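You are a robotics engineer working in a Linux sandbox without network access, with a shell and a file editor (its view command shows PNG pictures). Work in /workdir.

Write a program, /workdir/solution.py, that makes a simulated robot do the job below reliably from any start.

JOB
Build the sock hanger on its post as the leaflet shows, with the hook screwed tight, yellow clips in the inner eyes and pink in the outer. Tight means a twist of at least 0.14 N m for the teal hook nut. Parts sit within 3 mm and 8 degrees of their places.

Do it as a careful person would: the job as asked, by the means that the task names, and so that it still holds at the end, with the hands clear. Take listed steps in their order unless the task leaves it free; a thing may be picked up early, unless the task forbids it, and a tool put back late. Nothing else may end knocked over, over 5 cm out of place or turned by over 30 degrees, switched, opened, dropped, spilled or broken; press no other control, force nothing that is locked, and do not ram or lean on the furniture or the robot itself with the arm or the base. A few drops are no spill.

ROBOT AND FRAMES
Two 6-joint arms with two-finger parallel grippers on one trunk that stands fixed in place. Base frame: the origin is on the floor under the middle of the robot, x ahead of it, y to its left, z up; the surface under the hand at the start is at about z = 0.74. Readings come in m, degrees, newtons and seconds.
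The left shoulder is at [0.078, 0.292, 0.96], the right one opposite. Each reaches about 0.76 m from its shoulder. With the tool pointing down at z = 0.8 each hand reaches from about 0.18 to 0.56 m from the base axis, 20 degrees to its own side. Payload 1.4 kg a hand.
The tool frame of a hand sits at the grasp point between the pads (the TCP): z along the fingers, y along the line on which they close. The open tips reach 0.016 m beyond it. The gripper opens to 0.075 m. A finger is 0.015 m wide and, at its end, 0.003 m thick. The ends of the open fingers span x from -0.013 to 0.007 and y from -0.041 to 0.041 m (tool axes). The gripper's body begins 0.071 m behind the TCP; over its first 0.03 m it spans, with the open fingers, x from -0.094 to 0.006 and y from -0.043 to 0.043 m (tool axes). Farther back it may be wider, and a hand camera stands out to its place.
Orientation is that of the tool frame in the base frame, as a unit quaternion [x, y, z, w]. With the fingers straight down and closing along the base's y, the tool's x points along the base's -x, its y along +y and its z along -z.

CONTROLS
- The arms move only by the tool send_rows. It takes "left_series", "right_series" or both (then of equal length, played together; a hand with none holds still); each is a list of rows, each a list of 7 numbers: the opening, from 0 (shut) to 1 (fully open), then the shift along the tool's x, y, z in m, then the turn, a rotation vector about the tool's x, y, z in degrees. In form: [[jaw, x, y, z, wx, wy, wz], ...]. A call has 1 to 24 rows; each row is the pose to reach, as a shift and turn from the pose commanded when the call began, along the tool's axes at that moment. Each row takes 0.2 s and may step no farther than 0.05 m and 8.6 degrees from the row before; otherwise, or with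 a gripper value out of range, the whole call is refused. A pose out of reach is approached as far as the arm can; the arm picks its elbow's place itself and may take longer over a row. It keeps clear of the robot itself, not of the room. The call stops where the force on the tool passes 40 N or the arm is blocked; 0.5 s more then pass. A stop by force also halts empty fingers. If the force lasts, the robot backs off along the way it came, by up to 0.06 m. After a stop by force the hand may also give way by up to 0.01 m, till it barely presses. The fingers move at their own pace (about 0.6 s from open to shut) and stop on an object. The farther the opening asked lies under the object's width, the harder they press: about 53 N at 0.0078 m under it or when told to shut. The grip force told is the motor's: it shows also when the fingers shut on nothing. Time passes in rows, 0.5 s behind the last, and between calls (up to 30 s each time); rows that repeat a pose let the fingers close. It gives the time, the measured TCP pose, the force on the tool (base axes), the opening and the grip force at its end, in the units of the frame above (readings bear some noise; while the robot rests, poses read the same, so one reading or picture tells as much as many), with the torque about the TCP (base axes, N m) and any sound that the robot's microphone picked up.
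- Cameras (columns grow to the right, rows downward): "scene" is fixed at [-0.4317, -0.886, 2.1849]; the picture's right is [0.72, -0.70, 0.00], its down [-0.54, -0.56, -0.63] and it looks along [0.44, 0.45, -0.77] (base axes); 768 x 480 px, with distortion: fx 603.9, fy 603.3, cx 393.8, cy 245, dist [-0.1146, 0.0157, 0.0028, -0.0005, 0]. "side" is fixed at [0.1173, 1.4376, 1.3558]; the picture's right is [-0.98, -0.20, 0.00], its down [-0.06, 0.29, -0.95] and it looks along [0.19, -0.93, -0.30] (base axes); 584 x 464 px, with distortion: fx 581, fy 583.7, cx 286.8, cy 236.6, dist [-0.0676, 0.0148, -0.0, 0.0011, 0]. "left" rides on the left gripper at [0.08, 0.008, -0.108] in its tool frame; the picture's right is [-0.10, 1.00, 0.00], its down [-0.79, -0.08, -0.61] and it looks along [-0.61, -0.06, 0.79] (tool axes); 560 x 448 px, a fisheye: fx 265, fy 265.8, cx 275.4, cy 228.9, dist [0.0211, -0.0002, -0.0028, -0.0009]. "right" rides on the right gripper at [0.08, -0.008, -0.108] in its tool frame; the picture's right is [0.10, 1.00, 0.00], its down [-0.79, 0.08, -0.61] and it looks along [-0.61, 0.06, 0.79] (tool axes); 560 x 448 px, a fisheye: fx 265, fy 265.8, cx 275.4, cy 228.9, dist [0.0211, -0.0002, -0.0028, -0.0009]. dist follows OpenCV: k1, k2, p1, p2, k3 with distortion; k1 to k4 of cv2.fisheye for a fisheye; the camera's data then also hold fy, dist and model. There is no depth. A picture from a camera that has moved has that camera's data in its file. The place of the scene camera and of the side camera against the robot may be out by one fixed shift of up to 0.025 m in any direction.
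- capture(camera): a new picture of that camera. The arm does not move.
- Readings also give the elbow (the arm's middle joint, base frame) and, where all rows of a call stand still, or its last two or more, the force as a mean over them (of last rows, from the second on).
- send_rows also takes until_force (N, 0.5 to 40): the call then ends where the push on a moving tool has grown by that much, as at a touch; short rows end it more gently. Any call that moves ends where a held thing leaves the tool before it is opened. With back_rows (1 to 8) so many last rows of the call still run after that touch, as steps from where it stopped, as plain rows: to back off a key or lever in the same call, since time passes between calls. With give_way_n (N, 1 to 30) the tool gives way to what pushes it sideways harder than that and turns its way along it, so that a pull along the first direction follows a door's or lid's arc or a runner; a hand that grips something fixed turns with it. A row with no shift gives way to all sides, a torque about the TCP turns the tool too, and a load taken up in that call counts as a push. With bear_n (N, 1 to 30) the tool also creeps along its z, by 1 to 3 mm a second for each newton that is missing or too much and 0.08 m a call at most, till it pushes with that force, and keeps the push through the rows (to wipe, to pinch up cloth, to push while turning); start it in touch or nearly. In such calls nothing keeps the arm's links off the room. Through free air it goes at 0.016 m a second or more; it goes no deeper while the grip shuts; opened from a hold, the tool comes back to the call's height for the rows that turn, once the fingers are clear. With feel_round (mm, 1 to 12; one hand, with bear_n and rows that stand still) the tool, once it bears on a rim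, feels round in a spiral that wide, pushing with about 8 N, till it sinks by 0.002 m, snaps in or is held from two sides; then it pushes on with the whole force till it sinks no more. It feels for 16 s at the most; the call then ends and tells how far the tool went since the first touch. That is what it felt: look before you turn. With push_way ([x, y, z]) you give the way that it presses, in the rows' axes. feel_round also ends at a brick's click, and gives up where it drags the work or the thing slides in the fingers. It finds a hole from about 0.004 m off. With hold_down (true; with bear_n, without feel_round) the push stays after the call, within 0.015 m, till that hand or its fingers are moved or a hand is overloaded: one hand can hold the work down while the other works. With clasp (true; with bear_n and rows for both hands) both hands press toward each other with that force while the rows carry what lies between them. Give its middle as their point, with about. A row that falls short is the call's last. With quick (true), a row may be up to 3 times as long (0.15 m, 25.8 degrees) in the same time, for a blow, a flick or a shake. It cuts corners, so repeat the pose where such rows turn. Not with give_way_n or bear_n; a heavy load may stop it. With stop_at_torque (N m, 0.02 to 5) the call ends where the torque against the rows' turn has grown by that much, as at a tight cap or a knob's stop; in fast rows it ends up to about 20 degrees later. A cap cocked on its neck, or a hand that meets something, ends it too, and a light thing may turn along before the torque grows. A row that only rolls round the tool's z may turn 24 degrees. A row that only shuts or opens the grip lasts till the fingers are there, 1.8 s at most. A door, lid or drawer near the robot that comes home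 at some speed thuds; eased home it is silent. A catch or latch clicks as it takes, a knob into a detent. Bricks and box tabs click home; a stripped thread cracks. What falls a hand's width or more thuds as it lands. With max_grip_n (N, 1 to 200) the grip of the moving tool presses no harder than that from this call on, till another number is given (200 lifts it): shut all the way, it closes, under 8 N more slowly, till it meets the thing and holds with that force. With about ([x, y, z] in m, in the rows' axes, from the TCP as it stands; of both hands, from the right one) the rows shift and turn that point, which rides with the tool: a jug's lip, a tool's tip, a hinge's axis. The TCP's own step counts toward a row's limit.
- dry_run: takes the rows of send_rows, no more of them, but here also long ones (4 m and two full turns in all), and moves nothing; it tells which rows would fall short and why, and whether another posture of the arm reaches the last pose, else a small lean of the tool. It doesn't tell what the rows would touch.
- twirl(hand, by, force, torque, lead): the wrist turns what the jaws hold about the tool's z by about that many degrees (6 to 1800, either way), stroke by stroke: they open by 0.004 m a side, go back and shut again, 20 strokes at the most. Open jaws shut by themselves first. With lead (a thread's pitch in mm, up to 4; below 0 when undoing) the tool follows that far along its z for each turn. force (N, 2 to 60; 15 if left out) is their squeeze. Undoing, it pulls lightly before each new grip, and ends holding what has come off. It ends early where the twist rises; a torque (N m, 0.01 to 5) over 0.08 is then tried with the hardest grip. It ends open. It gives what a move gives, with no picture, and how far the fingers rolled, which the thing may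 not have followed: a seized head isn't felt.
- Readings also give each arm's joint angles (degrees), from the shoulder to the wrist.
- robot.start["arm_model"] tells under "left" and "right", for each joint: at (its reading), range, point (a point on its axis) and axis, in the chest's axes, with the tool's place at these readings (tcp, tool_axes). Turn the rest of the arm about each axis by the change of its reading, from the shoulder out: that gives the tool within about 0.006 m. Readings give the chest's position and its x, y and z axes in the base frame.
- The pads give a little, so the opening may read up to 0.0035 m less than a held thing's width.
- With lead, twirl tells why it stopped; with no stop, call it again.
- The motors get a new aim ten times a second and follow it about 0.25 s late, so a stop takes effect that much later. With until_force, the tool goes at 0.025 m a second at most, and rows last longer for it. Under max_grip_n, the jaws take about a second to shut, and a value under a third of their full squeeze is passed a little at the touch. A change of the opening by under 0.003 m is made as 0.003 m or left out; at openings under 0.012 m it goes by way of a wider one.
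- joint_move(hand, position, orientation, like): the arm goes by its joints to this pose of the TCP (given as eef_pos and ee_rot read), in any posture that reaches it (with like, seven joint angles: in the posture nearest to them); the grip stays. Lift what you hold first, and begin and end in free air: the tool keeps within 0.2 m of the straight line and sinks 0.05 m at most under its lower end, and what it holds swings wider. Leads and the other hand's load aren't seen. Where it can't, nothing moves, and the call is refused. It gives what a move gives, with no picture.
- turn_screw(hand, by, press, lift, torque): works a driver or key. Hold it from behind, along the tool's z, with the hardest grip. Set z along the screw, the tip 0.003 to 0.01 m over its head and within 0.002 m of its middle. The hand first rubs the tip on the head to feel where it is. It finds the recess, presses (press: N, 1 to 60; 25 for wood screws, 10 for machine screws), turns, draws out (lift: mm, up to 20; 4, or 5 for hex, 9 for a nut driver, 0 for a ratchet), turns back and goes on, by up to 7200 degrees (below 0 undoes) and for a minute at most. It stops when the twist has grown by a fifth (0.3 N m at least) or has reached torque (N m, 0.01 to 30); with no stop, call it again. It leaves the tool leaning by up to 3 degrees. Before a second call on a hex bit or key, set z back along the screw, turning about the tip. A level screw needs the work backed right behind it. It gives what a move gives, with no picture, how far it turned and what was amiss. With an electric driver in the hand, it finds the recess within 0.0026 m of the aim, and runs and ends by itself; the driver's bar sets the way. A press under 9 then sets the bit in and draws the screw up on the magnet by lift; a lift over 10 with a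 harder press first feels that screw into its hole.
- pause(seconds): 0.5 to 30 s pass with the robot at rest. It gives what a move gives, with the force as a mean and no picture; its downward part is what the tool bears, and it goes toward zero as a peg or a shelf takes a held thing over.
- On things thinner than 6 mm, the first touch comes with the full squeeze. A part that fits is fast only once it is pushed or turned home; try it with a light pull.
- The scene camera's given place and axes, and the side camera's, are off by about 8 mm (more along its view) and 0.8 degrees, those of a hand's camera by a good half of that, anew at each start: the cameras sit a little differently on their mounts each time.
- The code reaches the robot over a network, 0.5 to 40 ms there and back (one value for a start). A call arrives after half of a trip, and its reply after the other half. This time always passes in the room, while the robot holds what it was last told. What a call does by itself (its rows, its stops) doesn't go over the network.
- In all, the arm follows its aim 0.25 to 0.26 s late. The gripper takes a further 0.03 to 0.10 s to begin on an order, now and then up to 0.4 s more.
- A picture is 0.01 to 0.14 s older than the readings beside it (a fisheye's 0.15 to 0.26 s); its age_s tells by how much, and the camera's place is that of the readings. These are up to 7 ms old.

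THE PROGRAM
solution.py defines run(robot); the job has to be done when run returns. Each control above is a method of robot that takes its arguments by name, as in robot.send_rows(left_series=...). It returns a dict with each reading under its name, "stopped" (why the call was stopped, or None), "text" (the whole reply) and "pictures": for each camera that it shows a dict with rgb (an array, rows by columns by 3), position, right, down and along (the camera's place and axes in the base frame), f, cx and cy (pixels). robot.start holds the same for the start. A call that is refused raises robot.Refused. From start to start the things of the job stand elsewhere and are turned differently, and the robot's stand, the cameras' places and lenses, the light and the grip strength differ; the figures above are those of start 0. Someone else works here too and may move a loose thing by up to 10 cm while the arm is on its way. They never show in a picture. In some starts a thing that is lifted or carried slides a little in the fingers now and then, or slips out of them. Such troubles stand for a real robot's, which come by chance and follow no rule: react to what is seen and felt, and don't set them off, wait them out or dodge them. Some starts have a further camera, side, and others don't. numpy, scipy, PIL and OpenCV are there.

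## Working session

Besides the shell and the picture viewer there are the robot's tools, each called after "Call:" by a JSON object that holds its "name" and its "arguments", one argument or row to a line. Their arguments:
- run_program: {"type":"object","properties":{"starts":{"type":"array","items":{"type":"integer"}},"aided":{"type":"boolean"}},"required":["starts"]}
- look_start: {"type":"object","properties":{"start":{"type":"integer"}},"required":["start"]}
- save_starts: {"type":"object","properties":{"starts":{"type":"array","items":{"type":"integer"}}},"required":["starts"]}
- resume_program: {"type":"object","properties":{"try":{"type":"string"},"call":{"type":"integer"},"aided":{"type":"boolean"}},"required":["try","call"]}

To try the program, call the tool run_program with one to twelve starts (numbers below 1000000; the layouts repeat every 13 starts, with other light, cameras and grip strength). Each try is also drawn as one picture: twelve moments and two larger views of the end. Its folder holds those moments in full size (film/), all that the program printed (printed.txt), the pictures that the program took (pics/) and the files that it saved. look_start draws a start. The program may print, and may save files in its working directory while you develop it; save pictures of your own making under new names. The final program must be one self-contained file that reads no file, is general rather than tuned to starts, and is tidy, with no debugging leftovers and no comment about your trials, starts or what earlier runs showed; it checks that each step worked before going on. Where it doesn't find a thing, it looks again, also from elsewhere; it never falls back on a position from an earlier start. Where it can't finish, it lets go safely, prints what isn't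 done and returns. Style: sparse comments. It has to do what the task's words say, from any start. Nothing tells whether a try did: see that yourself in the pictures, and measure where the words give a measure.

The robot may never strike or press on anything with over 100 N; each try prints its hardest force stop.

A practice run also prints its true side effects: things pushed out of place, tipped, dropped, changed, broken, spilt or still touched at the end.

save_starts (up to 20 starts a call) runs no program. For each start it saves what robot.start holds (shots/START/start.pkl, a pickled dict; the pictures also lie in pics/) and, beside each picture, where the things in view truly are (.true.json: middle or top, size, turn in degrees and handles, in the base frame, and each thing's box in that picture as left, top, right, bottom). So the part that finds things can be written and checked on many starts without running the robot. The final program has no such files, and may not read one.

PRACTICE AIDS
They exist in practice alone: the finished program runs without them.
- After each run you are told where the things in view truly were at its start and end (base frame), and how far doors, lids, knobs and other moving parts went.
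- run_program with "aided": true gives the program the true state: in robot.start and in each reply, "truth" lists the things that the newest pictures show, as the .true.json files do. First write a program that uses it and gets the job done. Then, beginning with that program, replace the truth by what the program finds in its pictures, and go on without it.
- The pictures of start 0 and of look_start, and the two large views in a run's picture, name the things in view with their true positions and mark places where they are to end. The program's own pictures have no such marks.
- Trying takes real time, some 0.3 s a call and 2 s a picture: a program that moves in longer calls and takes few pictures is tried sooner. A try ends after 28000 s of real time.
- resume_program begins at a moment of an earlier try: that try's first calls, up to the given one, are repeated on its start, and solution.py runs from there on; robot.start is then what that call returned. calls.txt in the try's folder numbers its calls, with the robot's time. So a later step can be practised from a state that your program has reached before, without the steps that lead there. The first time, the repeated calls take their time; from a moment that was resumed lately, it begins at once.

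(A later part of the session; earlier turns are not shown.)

```bash
cd /workdir; cat src/j_build.py
```

```text
from i_skills import *


# ---------------------------------------------------------------- the job

TIGHT = 0.3
STROKE = 90 * DEG
ON_STUD = spread((0.3, 0.3, 1.5), (0.5, 0.5, 8))


def hook_grip(nut, turn, pitch, up=0.0):
    return tool_pose([0, 0, nut.pose[2, 3] + (RING_HEIGHT - 4) * MM + up], turn, pitch)


def roll(arm, nut, start, end, pitch, up=0.0, **options):
    shares = np.linspace(0, 1, 2 + int(abs(end - start) / (6 * DEG)))[1:]
    return arm.trace([hook_grip(nut, start + (end - start) * share, pitch, up) for share in shares], **options)


class Builder(Handler):
    def __init__(self, robot):
        super().__init__(robot)
        self.tight, self.twists, self.stuck = False, [], 0

    def places(self, kind):
        if kind in CLIPS:
            return [Station(kind, EYES[kind], entries=ENTRIES[kind], host=host) for host in self.world.of(ARM) if self.seated(host)]
        return [Station(kind, pose, any_turn=kind is NUT, entries=ENTRIES[kind]) for pose in PLACES[kind]]

    def seated(self, part):
        kind = part.kind
        for pose in (station.pose @ twin for station in self.places(kind) for twin in kind.symmetries[:1 if kind.round else 2]):
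            miss, axes = (part.pose - pose)[:3, 3] / MM, (part.pose * pose)[:3, :3].sum(0)
            if (np.hypot(*miss[:2]) < 3 + (kind is NUT) and abs(miss[2]) < 3 + THREAD * (kind is NUT)
                    and axes[0 if kind is ARM else 2:].min() > math.cos(7 * DEG)):
                return True
        return False

    def unseated(self, kind):
        return [part for part in self.world.of(kind) if not self.seated(part)]

    def carry(self, part, step):
        """Does one step; after a mishap it frees the hands and looks for the part again."""
        log("STEP", part.kind.name, show(part.pose), step.arm.hand, desc(step.tool), "c%.1f" % step.cost, step.target and show(step.target.pose))  # dbg
        try:
            self.take(part, step)
            self.put(step.arm, step.target) if step.target else self.set_down(step.arm)
            if step.target and step.target.host and not self.seated(part):
                self.find_again(part)
        except Mishap as mishap:
            step.arm.spurned.append(step.tool)
            self.recover(mishap)
            self.find_again(step.target and step.target.host, part)
        checkpoint(self)  # dbg

    def find_again(self, *parts):
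        for part in filter(None, parts):
            views = self.inspect(part.centre + AROUND_SPOT / 2, 2)
            try:
                self.refit(part, views, 2, 2)
            except Mishap:
                self.world.parts.remove(part)
                self.survey(part.centre)

    def advance(self, parts, goals):
        """Brings one of the parts a step nearer to a goal; if no hand gets at any, looks anew or draws the board nearer."""
        for plan in (lambda part: self.planner.first_step(part, goals(part)), self.planner.odd_step):
            steps = [(part, step) for part in parts for step in [plan(part)] if step]
            if steps:
                self.stuck = 0
                return self.carry(*min(steps, key=lambda pair: pair[1].cost))
        self.stuck += 1
        log("STUCK", self.stuck, [show(part.pose) for part in parts])  # dbg
        if self.stuck > 6:
            raise Mishap("a part is lost or out of reach")
        if self.stuck % 2 == 0 and any(part.centre[1] < -0.1 for part in parts):
            return self.swing_to(SWING)
        self.world.parts = [part for part in self.world.parts if part not in parts]
        self.survey(parts[0].centre if parts else None)

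    def swing_to(self, angle):
        for _ in range(2):
            try:
                if abs(angle - self.swung) > 2.5 * DEG:
                    self.swing_board(angle - self.swung)
            except Mishap as mishap:
                self.recover(mishap)

    def recover(self, mishap):
        print(f"Trying again: {mishap}.")
        log("MISHAP", mishap)  # dbg
        self.free_hands()

    def strays(self):
        return [part for kind in CLIPS for part in self.unseated(kind) if apart(kind, kind.stows, part.pose).min() > 6 * MM]

    def tidy(self):
        """Hangs stray clips in the racks while there is still room to turn them."""
        for _ in range(8 * len(self.strays())):
            if self.strays() and self.stuck < 4:
                self.advance(self.strays(), self.planner.stows)
        self.swing_to(0)

    def install(self, kind):
        def goals(part):
            places = self.places(kind)
            return [places[i] for i in self.planner.vacant(part, [station.pose for station in places])]

        for _ in range(12 + 6 * kind.count):
            parts = self.unseated(kind)
            if not parts and not self.world.missing(kind):
                self.check([ARM, kind] if kind is OUTER_CLIP else [kind])
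                if not self.unseated(kind) and not self.world.missing(kind):
                    return
            else:
                self.advance([part for part in parts if goals(part)], goals)
        raise Mishap(f"not every {kind.name} could be put in its place")

    def check(self, kinds):
        """Looks the hanger over from two sides."""
        parts = [part for kind in kinds for part in self.world.of(kind)]
        views = self.inspect(np.array([part.centre for part in self.world.parts if self.seated(part)]), 2, lowest=0.9)
        for part in parts:
            try:
                self.refit(part, views, (1.3, 1.3, 2), 1.5)
                truth(part)  # dbg
            except Mishap:
                self.find_again(part)

    def watch_nut(self, arm, nut):
        nut.pose, nut.cover = placed(0, 0, nut.pose[2, 3] / MM, heading(nut.pose)), ON_STUD
        self.refit(nut, [self.look(arm)])
        truth(nut)  # dbg

    def grip_hook(self, arm, nut, turn, pitch):
        """Grips the hook by its faces at about that heading; gives the exact one."""
        self.watch_nut(arm, nut)
        turn += wrap(2 * (heading(nut.pose) - turn)) / 2
        self.reach(arm, hook_grip(nut, turn, pitch))
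        arm.set_jaw(0)
        arm.grip = arm.width
        if not 3 * MM < arm.width < 10 * MM:
            raise Mishap("the hook was not caught")
        return turn

    def screw_stance(self, nut):
        """The hand, the middle heading and the pitch that leave the joints most room through a half turn."""
        def merit(stance):
            arm, middle, pitch = stance
            tools = hook_grip(nut, middle + np.linspace(-STROKE, STROKE + 8 * DEG, 9), pitch)
            return min(8 * DEG, *(slack(arm.calibration.joints(tool, arm.way)) for tool in tools),
                       *slack(arm.calibration.bent_joints(tools), TRUE_LIMITS)) + pitch / 10

        return max(((arm, math.atan2(*-arm.calibration.shoulder[1::-1, 3]) + lead * DEG, pitch * DEG)
                    for arm in self.arms for lead in (0, -10, 10) for pitch in (10, 15, 20)), key=merit)

    def twist(self, back=1):
        """How far a recent torque reading lies over those of the freely running nut."""
        return self.twists[-back] - np.percentile(self.twists, 25) if len(self.twists) >= back else 0.0

    def stroke(self, arm, nut, turn, end, pitch):
        """Turns the gripped hook toward a heading, in short steps once it goes hard; gives the heading reached."""
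        stops, stopped = 0, False
        while turn > end + 2 * DEG and not self.tight:
            hard = stopped or self.twist() > 0.08
            goal = max(end, turn - (8 if hard else 60) * DEG)
            stopped = not roll(arm, nut, turn, goal, pitch, -MM, free=False, stop_at_torque=1.0 if hard else 0.3)
            stops += stopped
            if stops > 6 or not arm.gripping:
                raise Mishap("the hook does not turn")
            if stopped:
                turn += wrap(heading(arm.tool) + math.pi - turn)
            else:
                self.twists.append(arm.reading("torque")[2])
                turn, self.tight = goal, self.twist() > TIGHT and self.twist(2) > 0.7 * TIGHT
                log("  twist", round(turn / DEG), arm.reading("torque") * 100, "%.2f" % self.twist(), "%.1f" % ((arm.aim - arm.q)[5] / DEG))  # dbg
        return turn

    def screw(self, nut):
        """Turns the hook clockwise in half turns until the twist has grown enough."""
        arm, middle, pitch = self.screw_stance(nut)
        log("screw", arm.hand, middle / DEG, pitch / DEG)  # dbg
        turn, least, arm.opening = middle, middle - STROKE + 12 * DEG, 64 * MM
        self.park(self.arms[arm is self.arms[0]])
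        arm.set_jaw(arm.opening)
        self.travel(arm, arm.calibration.joints(hook_grip(nut, middle, pitch, 50 * MM), arm.way))
        self.watch_nut(arm, nut)
        self.reach(arm, hook_grip(nut, middle, pitch))
        for _ in range(16):
            start = least + (heading(nut.pose) - least) % math.pi
            roll(arm, nut, turn, start, pitch)
            turn = self.grip_hook(arm, nut, start, pitch)
            hold = inv(arm.tool) @ nut.pose
            turn = self.stroke(arm, nut, turn, middle - STROKE, pitch)
            nut.pose = arm.tool @ hold
            arm.relax()
            arm.set_jaw(arm.opening)
            if self.tight:
                turn = self.centre_hub(arm, nut, turn, pitch)
                break
        roll(arm, nut, turn, middle, pitch)
        self.reach(arm, hook_grip(nut, middle, pitch, 50 * MM))
        self.watch_nut(arm, nut)

    def centre_hub(self, arm, nut, turn, pitch):
        """Screwing takes the hub to the end of its play in the post; this turns it back to the middle."""
        turn = self.grip_hook(arm, nut, turn, pitch) + HUB_PLAY + 0.5 * DEG
        arm.glide(hook_grip(nut, turn, pitch), free=False)
        arm.set_jaw(arm.opening)
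        log("centred", hanger())  # dbg
        nut.pose = spin(EZ, HUB_PLAY) @ nut.pose
        return turn

    def tighten(self):
        for attempt in range(5):
            if attempt == 2:
                self.swing_to(SWING)
            self.install(NUT)
            nut, = self.world.of(NUT)
            try:
                self.tight or self.screw(nut)
            except Mishap as mishap:
                self.recover(mishap)
                self.find_again(nut)
            checkpoint(self)  # dbg
            if self.tight and self.seated(nut) and nut.pose[2, 3] < (NUT_SEAT + 2.5) * MM:
                self.swing_to(0)
                return self.check([ARM])
            self.tight = False
        raise Mishap("the hook nut could not be screwed tight")

    def crooked(self, limit=2 * MM):
        """The outer eyes that lie too far to the side of their places."""
        return [eye for eye in self.places(OUTER_CLIP) if abs(inv(nearest(PLACES[OUTER_CLIP], eye.pose)) @ eye.pose)[1, 3] > limit]

    def straighten(self, eye):
        """Grips the clip in an outer eye again to square its arm."""
        clip = min(self.world.of(OUTER_CLIP), key=lambda part: apart(OUTER_CLIP, part.pose, eye.pose))
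        step = self.planner.cheapest(clip, [Station(OUTER_CLIP, clip.pose)], [eye], [])
        log("STRAIGHTEN", show(eye.pose), hanger())  # dbg
        try:
            if step:
                self.take(clip, step._replace(way_out=[]))
                self.let_go(step.arm, self.square(step.arm, eye.host))
        except Mishap as mishap:
            self.recover(mishap)
            self.find_again(eye.host, clip)

    def build(self):
        self.wake()
        self.survey()
        checkpoint(self)  # dbg
        self.assemble()

    def assemble(self):
        self.tidy()
        self.install(ARM)
        self.install(DISC)
        self.tighten()
        for _ in range(4):
            for kind in CLIPS:
                if self.unseated(kind) or self.world.missing(kind):
                    self.install(kind)
            for eye in self.crooked():
                self.straighten(eye)
            self.swing_to(0)
            self.check(KINDS)
            log("FINAL", hanger(), [round((inv(nearest(PLACES[OUTER_CLIP], e.pose)) @ e.pose)[1, 3] / MM, 1) for e in self.places(OUTER_CLIP)])  # dbg
            if not self.undone() and not self.crooked():
                return

    def undone(self):
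        counts = {kind: len(self.unseated(kind)) + self.world.missing(kind) for kind in KINDS}
        return ([f"{count} {kind.name}(s) not in place" for kind, count in counts.items() if count]
                + ["hook not tight"] * (not self.tight) + ["an arm out of line"] * bool(self.crooked(3 * MM)))


def run(robot):
    builder = Builder(robot)
    try:
        builder.build()
    except (Mishap, robot.Refused) as mishap:
        print(f"Stopped: {mishap}.")
        builder.free_hands()
    for arm in builder.arms:
        with contextlib.suppress(Mishap, robot.Refused):
            builder.park(arm)
    print("Not done: " + "; ".join(builder.undone()) + "." if builder.undone() else "The sock hanger is built.")
```

```bash
cd /workdir; cat src/g_plan.py
```

```text
from f_world import *


# ---------------------------------------------------------------- planning

BACK = placed(0, 0, -30)
TOUCHING = 2.5 * MM


def surface(shape, count, keep=lambda points: points[:, 0] < 9):
    cloud = np.random.default_rng(0).uniform(shape.low, shape.high, (150000, 3))
    cloud = np.concatenate([shape.edges[:, 0], cloud[abs(shape.distance(cloud) + 0.4 * MM) < 0.4 * MM][:4000]])
    return thinned(cloud[keep(cloud)], count)


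def hand_points():
    """Rows of a point on the hand, the side of the finger that it rides on, and the room that it needs."""
    camera = Shape([box(BLACK, (-20, 20), (-28, 28), (-36, 4), placed(80, 0, -108) @ spin(EY, -37 * DEG)),
                    box(BLACK, (10, 80), (-25, 25), (-150, -112))])
    body = Shape([box(BLACK, (-94, 7), (-43, 43), (-110, -71)), box(BLACK, (-90, 7), (-22, 22), (-71, -55)),
                  box(BLACK, (-84, 0), (-42, 42), (-270, -110))])
    groups = [(surface(camera, 70), 0, 7), (surface(body, 200, lambda p: p[:, 2] > -0.112), 0, 2),
              (surface(body, 50, lambda p: p[:, 2] < -0.112), 0, 10)]
    z = np.arange(-71, 16, 1.5)
    _, front, pad, _, outer = (np.interp(z, FINGER[::-1, 0], column[::-1]) for column in FINGER.T)
    ridges = np.r_[np.c_[front, pad + 2, z][z < -9], np.c_[7.5 + 0 * z, outer, z][z < -9][::2]] * MM
    lip = np.c_[front, pad, z][z > -9] * MM
    for side, finger in FINGERS.items():
        groups += [(surface(finger, 60, lambda p: p[:, 2] > -0.01), side, 0), (lip * [1, side, 1], side, 0),
                   (surface(finger, 60, lambda p: p[:, 2] < -0.01), side, 3), (ridges * [1, side, 1], side, 3)]
    return np.array([[*point, side, room * MM] for points, side, room in groups for point in points])


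HAND = hand_points()
TIPS = HAND[HAND[:, 2] > 11 * MM]
HAND_CORNERS = HAND[np.unique((HAND[:, :3] @ Rotation.random(300, 0).as_matrix()[:, 0].T).argmax(0))]


def hand_cloud(width, points=HAND):
    return points[:, :3] + np.asarray(width)[..., None, None] / 2 * points[:, 3:4] * EY


class Grasps:
    """Ways to hold a kind of part: the tool's pose in the part's frame, the width there, and a cost."""

    DEPTHS = [(0, 2, 0.0), (1, 7, 0.2), (2, 10, 0.7), (3, 12.5, 1.5)]
    SPARES = [(14, 0), (7, 1)]

    def __init__(self, kind, pinches):
        rows = []
        for pinch, width, cost, swings in pinches:
            pinch = pinch @ spin(EY, math.pi - np.radians(swings))
            for x, z, shallow in self.DEPTHS[:3 if width > 20 and kind is not DISC else 4]:
                rows += [(pose, width * MM, (width + spare) * MM, cost + shallow + tight) for pose in pinch @ placed(-x, 0, -z)
                         for spare, tight in self.SPARES[:2 if kind in CLIPS else 1]]
        poses, widths, openings, costs = map(np.array, zip(*rows))

        def room(x, z, width):
            points = apply(poses @ placed(x, 0, z), hand_cloud(width))
            return kind.shape.distance(points.reshape(-1, 3)).reshape(len(poses), -1).min(1) / MM

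        fits = (room(0, 0, widths) > -1.6) & np.all([room(0, z, openings) > 1.5 for z in (0, -15, -30)], axis=0)
        costs += 2.0 * (np.minimum(room(-2, 1, widths), room(2, 1, widths)) < (-0.7 if kind is ARM else -1.6))
        self.poses, self.widths, self.openings, self.costs = poses[fits], widths[fits], openings[fits], costs[fits]


ABOVE, AROUND, SIDES = np.arange(-60, 61, 10), np.arange(-180, 180, 10), np.r_[-140:-39:20, 40:141:20]
PINCHES = {
    ARM: [(placed(x, 0, 5, turn), 14, cost, ABOVE) for turn in (0, math.pi) for x, cost in ((22, 0.2), (28, 0), (80, 1), (86, 1))],
    DISC: [(placed(0, 0, z), 57, cost, ABOVE) for z, cost in ((4, 0), (6, 1))],
    NUT: [(placed(0, 0, 9) @ turn, 27.6, 0.5, AROUND) for turn in turns(24)]
    + [(placed(0, 0, RING_HEIGHT + RING - 4) @ turn, 7, 0, ABOVE) for turn in turns(2)]
    + [(placed(0, 0, RING_HEIGHT, math.pi / 2) @ turn, 46.8, 2, AROUND) for turn in turns(2)]
    + [(placed(0, 0, RING_HEIGHT, math.pi / 2) @ spin(EX, angle * DEG) @ placed(0, RING, 0) @ turn, 8, 3, SIDES)
       for angle in range(-30, 181, 30) for turn in turns(2)],
    **{kind: [(placed(0, 0, z, math.pi / 2), width, cost, AROUND) for z, width, cost in ((7, 21.2, 0), (-27, 11, 2), (-47, 10, 3))]
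       + [(placed(0, 0, z, math.pi / 2), 21.2, cost, ABOVE) for z, cost in ((9, 0), (10.5, 0.7))] for kind in CLIPS}}
GRASPS = {kind: Grasps(kind, pinches) for kind, pinches in PINCHES.items()}
LAST_RESORTS = {
    ARM: [(placed(x, 0, 5) @ spin(EX, turn), width, 1) for x in (0, 10, 40, 70, 98)
          for turn, width in ((0, 14), (math.pi / 2, 10), (math.pi, 14), (-math.pi / 2, 10))]
    + [(placed(x, 0, 5) @ turn, 26, 2) for x in (INNER_EYE, OUTER_EYE) for turn in turns(2)],
    DISC: [(placed(18, 0, 4) @ spin(EX, turn), 8, 2) for turn in (math.pi / 2, -math.pi / 2)],
    NUT: [],
    **{kind: [(placed(0, 0, z), 13.5 + z / 12, 1) for z in range(-56, -15, 4)]
       + [(placed(0, 0, z), width, 0.5) for z, width in ((-6, 16.4), (3, 21.2), (10, 21.2))] for kind in CLIPS}}
ODD_PINCHES = {kind: [pinch[:3] for pinch in PINCHES[kind] + LAST_RESORTS[kind]] for kind in KINDS}


class Station:
    """A place for a part: its poses that come to the same, the way out, and the heights at which it has to go in."""

    def __init__(self, kind, pose, slide=np.zeros(3), cost=0.0, any_turn=False, entries=(), host=None):
        self.offset, self.cost, self.entries, self.host = pose, cost, entries, host
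        pose = self.pose
        upright = abs(pose[2, 2]) > 0.6
        if kind.round and not upright:
            level = frame(pose[:3, 3], along(pose[:3, 2], np.cross(EZ, pose[:3, 2])))
            self.poses = level @ kind.symmetries[[0, 1, 11, 12, 13, 23]]
        else:
            self.poses = pose @ (turns(24) if any_turn else kind.symmetries)
        self.slide = slide
        self.rise = slide + (72 if kind in CLIPS and upright else 28) * MM * EZ

    @property
    def pose(self):
        return self.host.face_up @ self.offset if self.host else self.offset


def stance_cost(arm, tools):
    """Low for a hand that points down with its joints well inside their limits, away from poses that have failed."""
    read, true = arm.calibration.rough_joints(tools), arm.calibration.bent_joints(tools)
    room = np.minimum(slack(read), slack(true, TRUE_LIMITS)) / DEG
    cost = np.where(room > 2, (np.maximum(14 - room, 0) / 10) ** 2 + 2 * (1 + tools[..., 2, 2]), np.inf)
    cost += (np.maximum(50 - np.minimum(read[..., 2], true[..., 2] + 12 * DEG) / DEG, 0) / 18) ** 2
    near = np.isfinite(cost) & (tools[..., 0, 3] - arm.calibration.shoulder[0, 3] < 0.3)
    cost[near] += room_cost((trunk_room(forward(arm.hand, read[near])) - 4 * MM) / 3.5)
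    for miss in (tools - tool for tool in arm.spurned):
        cost += 9 * ((abs(miss[..., :3, :3]).max((-2, -1)) < 0.3) & (np.linalg.norm(miss[..., :3, 3], axis=-1) < 15 * MM))
    return cost


def room_cost(room):
    return np.where(room > 0.6 * MM, 1.5 * (np.maximum(6 - room / MM, 0) / 5) ** 2, np.inf)


def squeeze_cost(room):
    return (np.maximum(3.5 - room / MM, 0) / 1.5) ** 2


def minimise(judge, bounds, count, tries, rng, kept=20):
    """Tries random numbers, then ones ever nearer to the best; judge gives their costs and a result."""
    low, high, scale = np.transpose(bounds)
    numbers = rng.uniform(low, high, (count, len(low)))
    for scatter in (8, 6, 4, 2, 1):
        best = numbers[np.argsort(judge(numbers)[0])[:kept]]
        jitter = rng.normal(size=(tries, len(low))) * scatter * scale
        numbers = np.clip(np.r_[best, best[rng.integers(kept, size=tries)] + jitter], low, high)
    return judge(numbers)[1]


Step = namedtuple("Step", "arm tool hold width opening way_out target cost")


class Planner:
    STEP_COST = 5

    def __init__(self, world, arms):
        self.world, self.arms = world, arms

    def room(self, tools, width, without=None, far=8 * MM, points=HAND):
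        distances = self.world.distance(apply(tools, hand_cloud(width, points)), without, far + 10 * MM)
        return np.minimum((distances - points[:, 4]).min(-1), far)

    def part_room(self, part, poses, far=15 * MM):
        return self.world.distance(apply(poses, part.kind.skin), part, far).min(-1)

    def exits(self, part):
        """Straight up if that is free; otherwise slides out from under what covers the part."""
        kind = part.kind
        straight = Station(kind, part.pose)
        least = min(self.part_room(part, part.pose), 0) - 0.7 * MM

        def free(station):
            way = np.concatenate([np.linspace(0 * EZ, station.slide, 8), np.linspace(station.slide, station.slide + 84 * MM * EZ, 13)])
            room = self.part_room(part, shifted(part.pose, way))
            return room.min() > least and room[-10:].min() > 3 * MM

        if apart(kind, np.concatenate([kind.stows, PLACES[kind]]), part.pose).min() < 8 * MM or free(straight):
            return [straight]
        found = []
        for way in turns(16)[:, :3, 0]:
            slides = (Station(kind, part.pose, (length * way + 2 * EZ) * MM, length / 40) for length in range(15, 110, 15))
            found += itertools.islice(filter(free, slides), 1)
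        return found or [straight]

    def vacant(self, part, poses):
        rivals = CLIPS if part.kind in CLIPS else [part.kind]
        others = np.array([p.centre for p in self.world.parts if p is not part and p.kind in rivals] + [np.zeros(3)])
        return [i for i, pose in enumerate(poses) if np.linalg.norm(others - apply(pose, part.kind.centre), axis=1).min() > 22 * MM]

    def stows(self, part):
        """Free places in the racks, on the rails and on the pegs; those near a part that lies loose cost more."""
        kind = part.kind
        entries = {ARM: (), DISC: (8,), NUT: (11,)}.get(kind, ENTRIES[kind])
        lying = np.array([p.centre for p in self.world.parts if p is not part and p.centre[2] < 0.775] + [np.zeros(3)])
        poses = kind.stows[self.vacant(part, kind.stows)]
        crowding = np.exp(-(np.linalg.norm(poses[:, None, :3, 3] - lying, axis=-1) / 0.09) ** 2).sum(1) * (kind in CLIPS)
        return [Station(kind, pose, cost=4 * cost, any_turn=kind is NUT, entries=entries) for pose, cost in zip(poses, crowding)
                if kind is not ARM or self.part_room(part, shifted(pose, 4 * MM * EZ)) > 3 * MM]

    def rests(self, part):
        """Free spots on the mat."""
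        kind = part.kind
        lying = kind.rests[:1] if kind.round else kind.rests
        lying = (turns(1 if kind is DISC else 12)[:, None] @ lying).reshape(-1, 4, 4)
        lying = shifted(lying, -apply(lying, kind.centre[None])[:, 0] * [1, 1, 0])
        poses = np.concatenate([placed(x, y, MAT_TOP) @ lying for x in range(-125, 90, 50) for y in range(-140, 380, 65)])
        skin = apply(poses, kind.skin[:70])
        on_mat = on_board(skin, -5 * MM).all(1)
        poses, skin = poses[on_mat], skin[on_mat]
        skin[..., 2] = np.maximum(skin[..., 2], (MAT_TOP + 9) * MM)
        free = np.ones(len(poses), bool)
        for lift in np.arange(0, 76, 15) * MM:
            free &= self.world.distance(skin + lift * EZ, part, 10 * MM).min(1) > 8 * MM
        return [Station(kind, pose, cost=0.5) for pose in poses[free]]

    def visit_room(self, part, tools, widths, openings, slides, rises):
        """Room round the open hand as it comes in, and round the shut one on the part's way out."""
        stages = [(tools @ placed(0, 0, -back), openings) for back in (0, 8, 18, 30)]
        stages += [(shifted(tools, slides + (rises - slides) * share), widths) for share in np.arange(7) / 6]
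        stages += [(shifted(tools, slides * share), widths) for share in np.arange(5) / 5 if np.any(slides)]
        room = np.full(len(tools), np.inf)
        for poses, width in stages:
            left = room > -2 * MM
            room[left] = np.minimum(room[left], self.room(poses[left], (width + 0 * left)[left], part))
        return room

    def visit_cost(self, arm, tools, rises):
        return (stance_cost(arm, tools) + stance_cost(arm, shifted(tools, rises))
                + stance_cost(arm, tools @ BACK)) / 3

    def first_step(self, part, goals):
        """The first move of the cheapest chain of grasps that brings a part to one of the goals, or None."""
        exits = self.exits(part)
        step = self.cheapest(part, exits, goals, [])
        if step is None or step.cost > 2.4 * self.STEP_COST:
            stops = [s for s in self.stows(part) + self.rests(part) if apart(part.kind, s.pose, part.pose) > 10 * MM]
            step = self.cheapest(part, exits, goals, stops) or step
        return step

    def cheapest(self, part, exits, goals, stops):
        """Shortest path over visits (a station, a hand and a grasp); only promising ones are checked for room."""
        grasps, stations = GRASPS[part.kind], exits + goals + stops
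        count = len(grasps.poses)
        visits = []
        for s, station in enumerate(stations):
            rows = (station.poses[:, None, 2:3] @ grasps.poses)[:, :, 0]
            heights = np.einsum("vgi,gpi->vgp", rows[..., :3], hand_cloud(grasps.openings, HAND_CORNERS))
            floor = (MAT_TOP if station.pose[2, 3] > 0.757 or s >= len(exits) else TABLE_TOP) * MM
            room = (heights - HAND_CORNERS[:, 4]).min(-1) + rows[..., 3] - floor
            v, g = np.nonzero((room > 0.6 * MM) & (rows[..., 2] < 0.1))
            tools, room = station.poses[v] @ grasps.poses[g], room[v, g]
            if station.pose[2, 2] > 0.6:
                room[tools[:, 2, 3] < station.pose[2, 3]] = 0
            if station.entries or s < len(exits):
                for width in (grasps.widths[g], grasps.openings[g]):
                    left = room > 0.6 * MM
                    room[left] = np.minimum(room[left], self.room(tools[left], width[left], part, 6 * MM, TIPS))
            visits.append([column[room > 0.6 * MM] for column in (np.full(len(g), s), g, tools, room)])
        place, grasp, tools, room = map(np.concatenate, zip(*visits))
        slides, rises, extra = (np.array([getattr(s, name) for s in stations])[place] for name in ("slide", "rise", "cost"))
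        base = np.array([self.visit_cost(arm, tools, rises) + extra for arm in self.arms])
        hand, visit = np.nonzero(np.isfinite(base))
        base, grip, at = base[hand, visit], hand * count + grasp[visit], place[visit]
        grip_cost = np.tile(grasps.costs, 2) + self.STEP_COST
        checked = np.zeros(len(room), bool)

        def least(index, values, size):
            result = np.full(size, np.inf)
            np.minimum.at(result, index, values)
            return result

        def spread_from(first, last, cost):
            resting_cost = np.full(len(stations), np.inf)
            for _ in range(3):
                resting_cost[first:last] = 0
                holding_cost = least(grip, resting_cost[at] + cost, 2 * count)
                resting_cost = least(at, (holding_cost + grip_cost)[grip] + cost, len(stations))
            resting_cost[first:last] = 0
            return resting_cost, holding_cost

        def through(cost):
            come, come_held = spread_from(0, len(exits), cost)
            go, go_held = spread_from(len(exits), len(exits) + len(goals), cost)
            cost = cost + grip_cost[grip]
            return cost + come[at] + go_held[grip], cost + come_held[grip] + go[at], go

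        for _ in range(60):
            cost = base + room_cost(room[visit])
            total = np.minimum(*through(cost)[:2])
            known = np.where(checked[visit], cost, np.inf)
            picks, _, go = through(known)
            picks = np.where(at < len(exits), picks, np.inf)
            if picks.min(initial=np.inf) <= total.min(initial=np.inf) + 0.3:
                break
            total[checked[visit]] = np.inf
            batch = np.argsort(total)[:120]
            batch = np.unique(visit[batch[np.isfinite(total[batch])]])
            room[batch] = self.visit_room(part, tools[batch], grasps.widths[grasp[batch]], grasps.openings[grasp[batch]],
                                          slides[batch], rises[batch])
            checked[batch] = True
        if not np.isfinite(picks).any():
            return None
        pick = picks.argmin()
        put = np.where((grip == grip[pick]) & (at >= len(exits)), known + go[at], np.inf).argmin()
        g, source = grasp[visit[pick]], stations[at[pick]]
        way_out = [np.r_[shift, 0, 0, 0] for shift in (source.slide, source.rise) if shift.any()]
        tool = tools[visit[pick]]
        hold = inv(tool) @ part.pose if part.kind in CLIPS else inv(grasps.poses[g])
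        return Step(self.arms[hand[pick]], tool, hold, grasps.widths[g], grasps.openings[g], way_out, stations[at[put]], picks[pick])

    def odd_pinches(self, part, numbers, most=3000):
        """Costs and steps for pinches given by their number, spin, swing, skew, depth and play."""
        choice, spins, swings, skews, depths, plays = numbers.T
        places, widths, costs = (np.array(column)[choice.astype(int)] for column in zip(*ODD_PINCHES[part.kind]))
        pads = part.pose @ spin(EZ, spins * part.kind.round) @ places @ spin(EY, swings)
        swivels = frame(pads[:, :3, 3]) @ spin(EZ, skews) @ frame(-pads[:, :3, 3])
        floor = np.where(on_board(pads[:, :3, 3], 10 * MM), MAT_TOP, TABLE_TOP) * MM
        tips = swivels @ pads
        tips[:, 2, 3] = np.maximum(tips[:, 2, 3], floor + 4.5 * MM)
        tips = tips @ placed(-1.5, 0, -16)
        heights = apply(tips, hand_cloud(widths * MM / np.cos(skews) + plays, HAND_CORNERS))[..., 2] - HAND_CORNERS[:, 4]
        depths = np.minimum((heights.min(1) - floor - 0.5 * MM) / np.maximum(-tips[:, 2, 2], 0.1), depths)
        tools = tips @ frame(np.outer(depths, EZ))
        holds = inv(tools) @ swivels @ part.pose
        stances = np.array([stance_cost(arm, tools) for arm in self.arms])
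        costs = (costs + stances.min(0) + (skews / (22 * DEG)) ** 2 + (pads[:, 2, 1] / 0.3) ** 2
                 + (np.maximum(7 - depths / MM, 0) / 3) ** 2 + ((10 - plays / MM) / 4) ** 2)
        k = np.nonzero(np.isfinite(costs) & (pads[:, 2, 2] < -0.25) & (abs(pads[:, 2, 1]) < 0.55) & (depths > 2 * MM))[0][:most]
        x, y, z = np.moveaxis(apply(inv(tools[k]) @ part.pose, part.kind.skin) / MM, -1, 0)
        between = (z < 18) & (x < 9.5) & (x > np.interp(-z, -FINGER[:, 0], FINGER[:, 1]) - 2.5)
        low, high = np.where(between, y, 0).min(1) * MM, np.where(between, y, 0).max(1) * MM
        tools[k] = tools[k] @ frame(np.outer((low + high) / 2, EY))
        openings, room = plays.copy(), np.full(len(tools), -np.inf)
        openings[k] += high - low
        shanks = HAND[HAND[:, 2] < 8 * MM]
        room[k] = np.min([self.room(tools[k], openings[k], part, points=shanks),
                          self.room(tools[k], widths[k] * MM, part, points=shanks[::4]),
                          self.room(tools[k], openings[k], part, points=TIPS) + 4 * MM], axis=0)
        costs = np.where(openings < OPENING, costs + squeeze_cost(room), np.inf)
        best = costs.argmin()
        return costs, Step(self.arms[stances[:, best].argmin()], tools[best], holds[best], widths[best] * MM, openings[best],
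                           None, None, costs[best])

    def odd_step(self, part):
        """A step that only brings a part out into the open, for where no proper grasp has room; or None."""
        steps = []
        for askew in (10, 30, 50, 65) * 3:
            bounds = [(0, len(ODD_PINCHES[part.kind]) - 0.1, 0.1), (-9, 9, DEG), (-9, 9, DEG), (-askew * DEG, askew * DEG, DEG),
                      (3 * MM, 12 * MM, 0.3 * MM), (4.5 * MM, 10 * MM, 0.3 * MM)]
            step = minimise(lambda numbers: self.odd_pinches(part, numbers), bounds, 50000, 400, self.world.rng)
            room = self.room(step.tool @ frame(np.outer(np.arange(0, -33, -4) * MM, EZ)), step.opening, part).min()
            if room > -TOUCHING and step.cost + stance_cost(step.arm, step.tool @ BACK) < min([99] + [s.cost for s in steps]):
                bounds = [(4 * MM, 30 * MM, MM)] + [(0, 1, 0.03)] * 2 + [(-0.07, 0.07, 1.5 * MM)] * 2 + [(-0.35, 0.35, 0.7 * DEG)] * 3
                steps += filter(None, [minimise(lambda numbers: self.ways_out(part, step, numbers), bounds, 400, 80, self.world.rng)])
                log("odd", desc(step.tool), "%.1f room %.1f" % (step.cost, room / MM), [round(s.cost, 1) for s in steps])  # dbg
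            if steps and askew == 65:
                break
        return min(steps, key=lambda step: step.cost, default=None)

    def ways_out(self, part, step, numbers):
        """Costs of ways that lift a part a little, draw it aside and raise it; and the step with the best, if that is clear."""
        lifts, leans, aside = numbers[:, :1], numbers[:, 1:3], np.insert(numbers[:, 3:], 2, 0, axis=1)
        ups = np.r_[EZ, 0, 0, 0] - leans[..., None] * np.r_[EZ + step.tool[:3, 2], 0, 0, 0]
        corners = np.cumsum(np.stack([lifts * ups[:, 0], aside, 0.08 * ups[:, 1]], axis=1), axis=1)
        shares = np.array([np.interp(np.r_[-0.5:1.01:0.25, 1.1:2:0.13], range(-1, 3), row) for row in np.eye(4)[1:]]).T
        tools = nudged(step.tool, (shares @ corners).reshape(-1, 6)).reshape(len(numbers), -1, 4, 4)
        costs = stance_cost(step.arm, tools).mean(1) + np.linalg.norm(aside * [25, 25, 0, 3, 3, 2], axis=1)
        k = np.isfinite(costs)
        leeway = np.where(np.arange(len(shares)) < 4, 2 * MM - min(self.part_room(part, step.tool @ step.hold), 0), 0)
        rooms = np.full((2, len(numbers)), -np.inf)
        rooms[0, k] = (self.part_room(part, tools[k] @ step.hold) + leeway).min(1)
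        rooms[1, k] = self.room(tools[k], step.width, part, points=HAND[::2]).min(1)
        costs += squeeze_cost(rooms).sum(0) / 2 + leeway[0] / (2 * MM)
        best = costs.argmin()
        clear = rooms[:, best].min() > -TOUCHING
        return costs, step._replace(way_out=list(corners[best]), cost=step.cost + costs[best]) if clear else None

    def landing(self, arm, count=20000):
        """A tool pose that lays the held part on a free spot of the mat, as flat as the hold allows; or None."""
        part, rng = arm.held, self.world.rng
        tools = tool_pose(rng.uniform([-0.14, -0.17, 0], [0.1, 0.38, 0], (count, 3)), rng.uniform(-2.4, 2.4, count),
                          rng.uniform(-0.6, 1.3, count), rng.normal(0, 0.25, count))
        skin = apply(tools @ arm.hold, part.kind.skin[:80])
        hand = apply(tools, hand_cloud(arm.opening, HAND_CORNERS))[..., 2] - HAND_CORNERS[:, 4]
        rise = (MAT_TOP + 1.5) * MM - np.minimum(skin[..., 2].min(1), hand.min(1))
        tools[:, 2, 3] += rise
        poses = tools @ arm.hold
        centres = apply(poses, part.kind.centre[None])[:, 0]
        outward = unit((centres - arm.calibration.shoulder[:3, 3]) * [1, 1, 0])
        cost = self.visit_cost(arm, tools, 40 * MM * EZ) + centres[:, 2] / (2 * MM) + (poses[:, :3, 2] * outward).sum(1)
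        cost += np.linalg.norm(centres - part.centre, axis=1) / 0.15
        cost[~on_board(skin, -10 * MM).all(1)] = np.inf
        best = np.argsort(cost)[:min(400, np.isfinite(cost).sum())]
        flat = skin[best, :30] * [1, 1, 0]
        near = [self.world.distance(flat + (MAT_TOP + height) * MM * EZ, part, height * MM).min(1) / MM for height in (10, 45)]
        cost = cost[best] + np.where(near[0] > 8, (45 - near[1]) / 8, np.inf)
        best, cost = best[np.argsort(cost)[:40]], np.sort(cost)[:40]
        cost += room_cost(self.visit_room(part, tools[best], arm.width, arm.opening, np.zeros(3), 40 * MM * EZ))
        return tools[best[cost.argmin()]] if np.isfinite(cost).any() else None

    def best_pose(self, arm, station):
        """Of a station's poses, the one that suits the way the part is held; None if none does."""
        part = arm.held
        poses = station.pose @ turns(72) if part.kind.round else station.poses
        tools = poses @ inv(arm.hold)
        cost = self.visit_cost(arm, tools, station.rise)
        best = np.argsort(cost)[:min(40, np.isfinite(cost).sum())]
        if not len(best):
            return None
        tools = shifted(tools[best], 2 * MM * EZ)
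        cost = cost[best] + room_cost(self.visit_room(part, tools, arm.width, arm.opening, station.slide, station.rise) + MM)
        return poses[best[cost.argmin()]] if np.isfinite(cost.min()) else None

    def path_room(self, arm, joints):
        tools = arm.calibration.tool(arm.q, arm.way) @ inv(forward(arm.hand, arm.q + arm.calibration.state[6:12]))
        tools = tools @ forward(arm.hand, joints + arm.calibration.state[6:12])
        room = self.room(tools, arm.width, arm.held, 14 * MM)
        room = np.minimum(room, trunk_room(forward(arm.hand, joints)))
        return np.minimum(room, self.part_room(arm.held, tools @ arm.hold)) if arm.held else room

    def route(self, arm, goal):
        """Corners of a path among the joints that keeps the hand and its load clear, or None."""
        rng, ends = self.world.rng, np.array([arm.q, goal])
        rooms, spots = self.path_room(arm, ends), forward(arm.hand, ends)[:, :3, 3]

        def moved(q, shift):
            return arm.calibration.bounded(inverse(arm.hand, shifted(forward(arm.hand, q), np.asarray(shift) * MM)))

        def clear(corners):
            joints = np.concatenate([np.linspace(a, b, 2 + int(np.linalg.norm((b - a) * [0.5, 0.5, 0.4, 0.25, 0.2, 0.1]) / (8 * MM)))
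                                     for a, b in zip(corners, corners[1:])])
            gone = np.linalg.norm(forward(arm.hand, joints)[:, None, :3, 3] - spots, axis=-1)
            need = np.minimum((rooms - 1.5 * MM + gone * margin / 60).min(1), margin * MM)
            return all((self.path_room(arm, joints[i::3]) > need[i::3]).all() for i in range(min(3, len(joints))))

        def climbs(q):
            ways = [[q, moved(q, height * EZ)] for height in (25, 50, 80, 120, 180)]
            for aside in rng.normal([0, 0, 10], [35, 35, 10], (tries, 3)):
                ways.append([q, moved(q, aside), moved(q, aside + rng.normal([-10, 0, 130], [25, 25, 40]))])
            return [[q]] + list(itertools.islice(filter(clear, ways), 8))

        for margin, tries in ((12, 0), (12, 40), (5, 100)):
            if clear(ends):
                return [goal]
            paths = [first + last[::-1] for first, last in itertools.product(climbs(arm.q), climbs(goal))]
            for path in sorted(paths, key=lambda path: np.linalg.norm(np.diff(path, axis=0), axis=1).sum()):
                if clear(path):
                    return path[1:]
        return None

    def lowered(self, arm):
        """The tool's pose straight below, where the hand or its load is about to touch."""
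        tools = shifted(arm.tool, np.outer(np.arange(0, -200, -2) * MM, EZ))
        room = np.minimum(self.room(tools, arm.opening, arm.held), self.part_room(arm.held, tools @ arm.hold))
        return tools[np.argmax(room < min(room[0] - 0.5 * MM, MM))]

    def viewpoint(self, arms, points, before, lowest, reach=0.22):
        """An arm and its joints for a clear view of the points, from another side than the views before."""
        rng, middle, count = self.world.rng, points.mean(0), 1500
        options = []
        for arm in arms:
            tools = tool_pose(np.zeros(3), rng.uniform(-2, 2, count), rng.uniform(-0.4, 0.9, count), rng.normal(0, 0.3, count))
            cameras = tools @ arm.mount
            sight = cameras[:, :3, :3] @ unit(np.array([0, -0.3, 1]))
            distance = reach * rng.uniform(0.85, 1.7, count)
            eyes = middle - sight * distance[:, None]
            tools[:, :3, 3] = eyes - cameras[:, :3, 3]
            cost = stance_cost(arm, tools) + 3 * distance / reach + 8 * np.maximum(sight[:, 2] + 0.7, 0)
            cost[tools[:, 2, 3] < lowest] = np.inf
            for view in before:
                cost += 6 * np.exp((sight @ unit(middle - view.pose[:3, 3]) - 1) / 0.08)
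            best = np.argsort(cost)[:min(50, np.isfinite(cost).sum())]
            scene = Scene(self.world.items())
            for i in best[self.room(tools[best], OPENING, far=25 * MM) > 20 * MM] if len(best) else ():
                seen = scene.cast(eyes[i], unit(points - eyes[i]))[0] > np.linalg.norm(points - eyes[i], axis=1) - 3 * MM
                options.append((cost[i] - 5 * seen.mean(), arm, tools[i]))
        _, arm, tool = min(options, key=lambda option: option[0], default=(0, None, None))
        return arm, arm and arm.calibration.joints(tool, arm.way)
```

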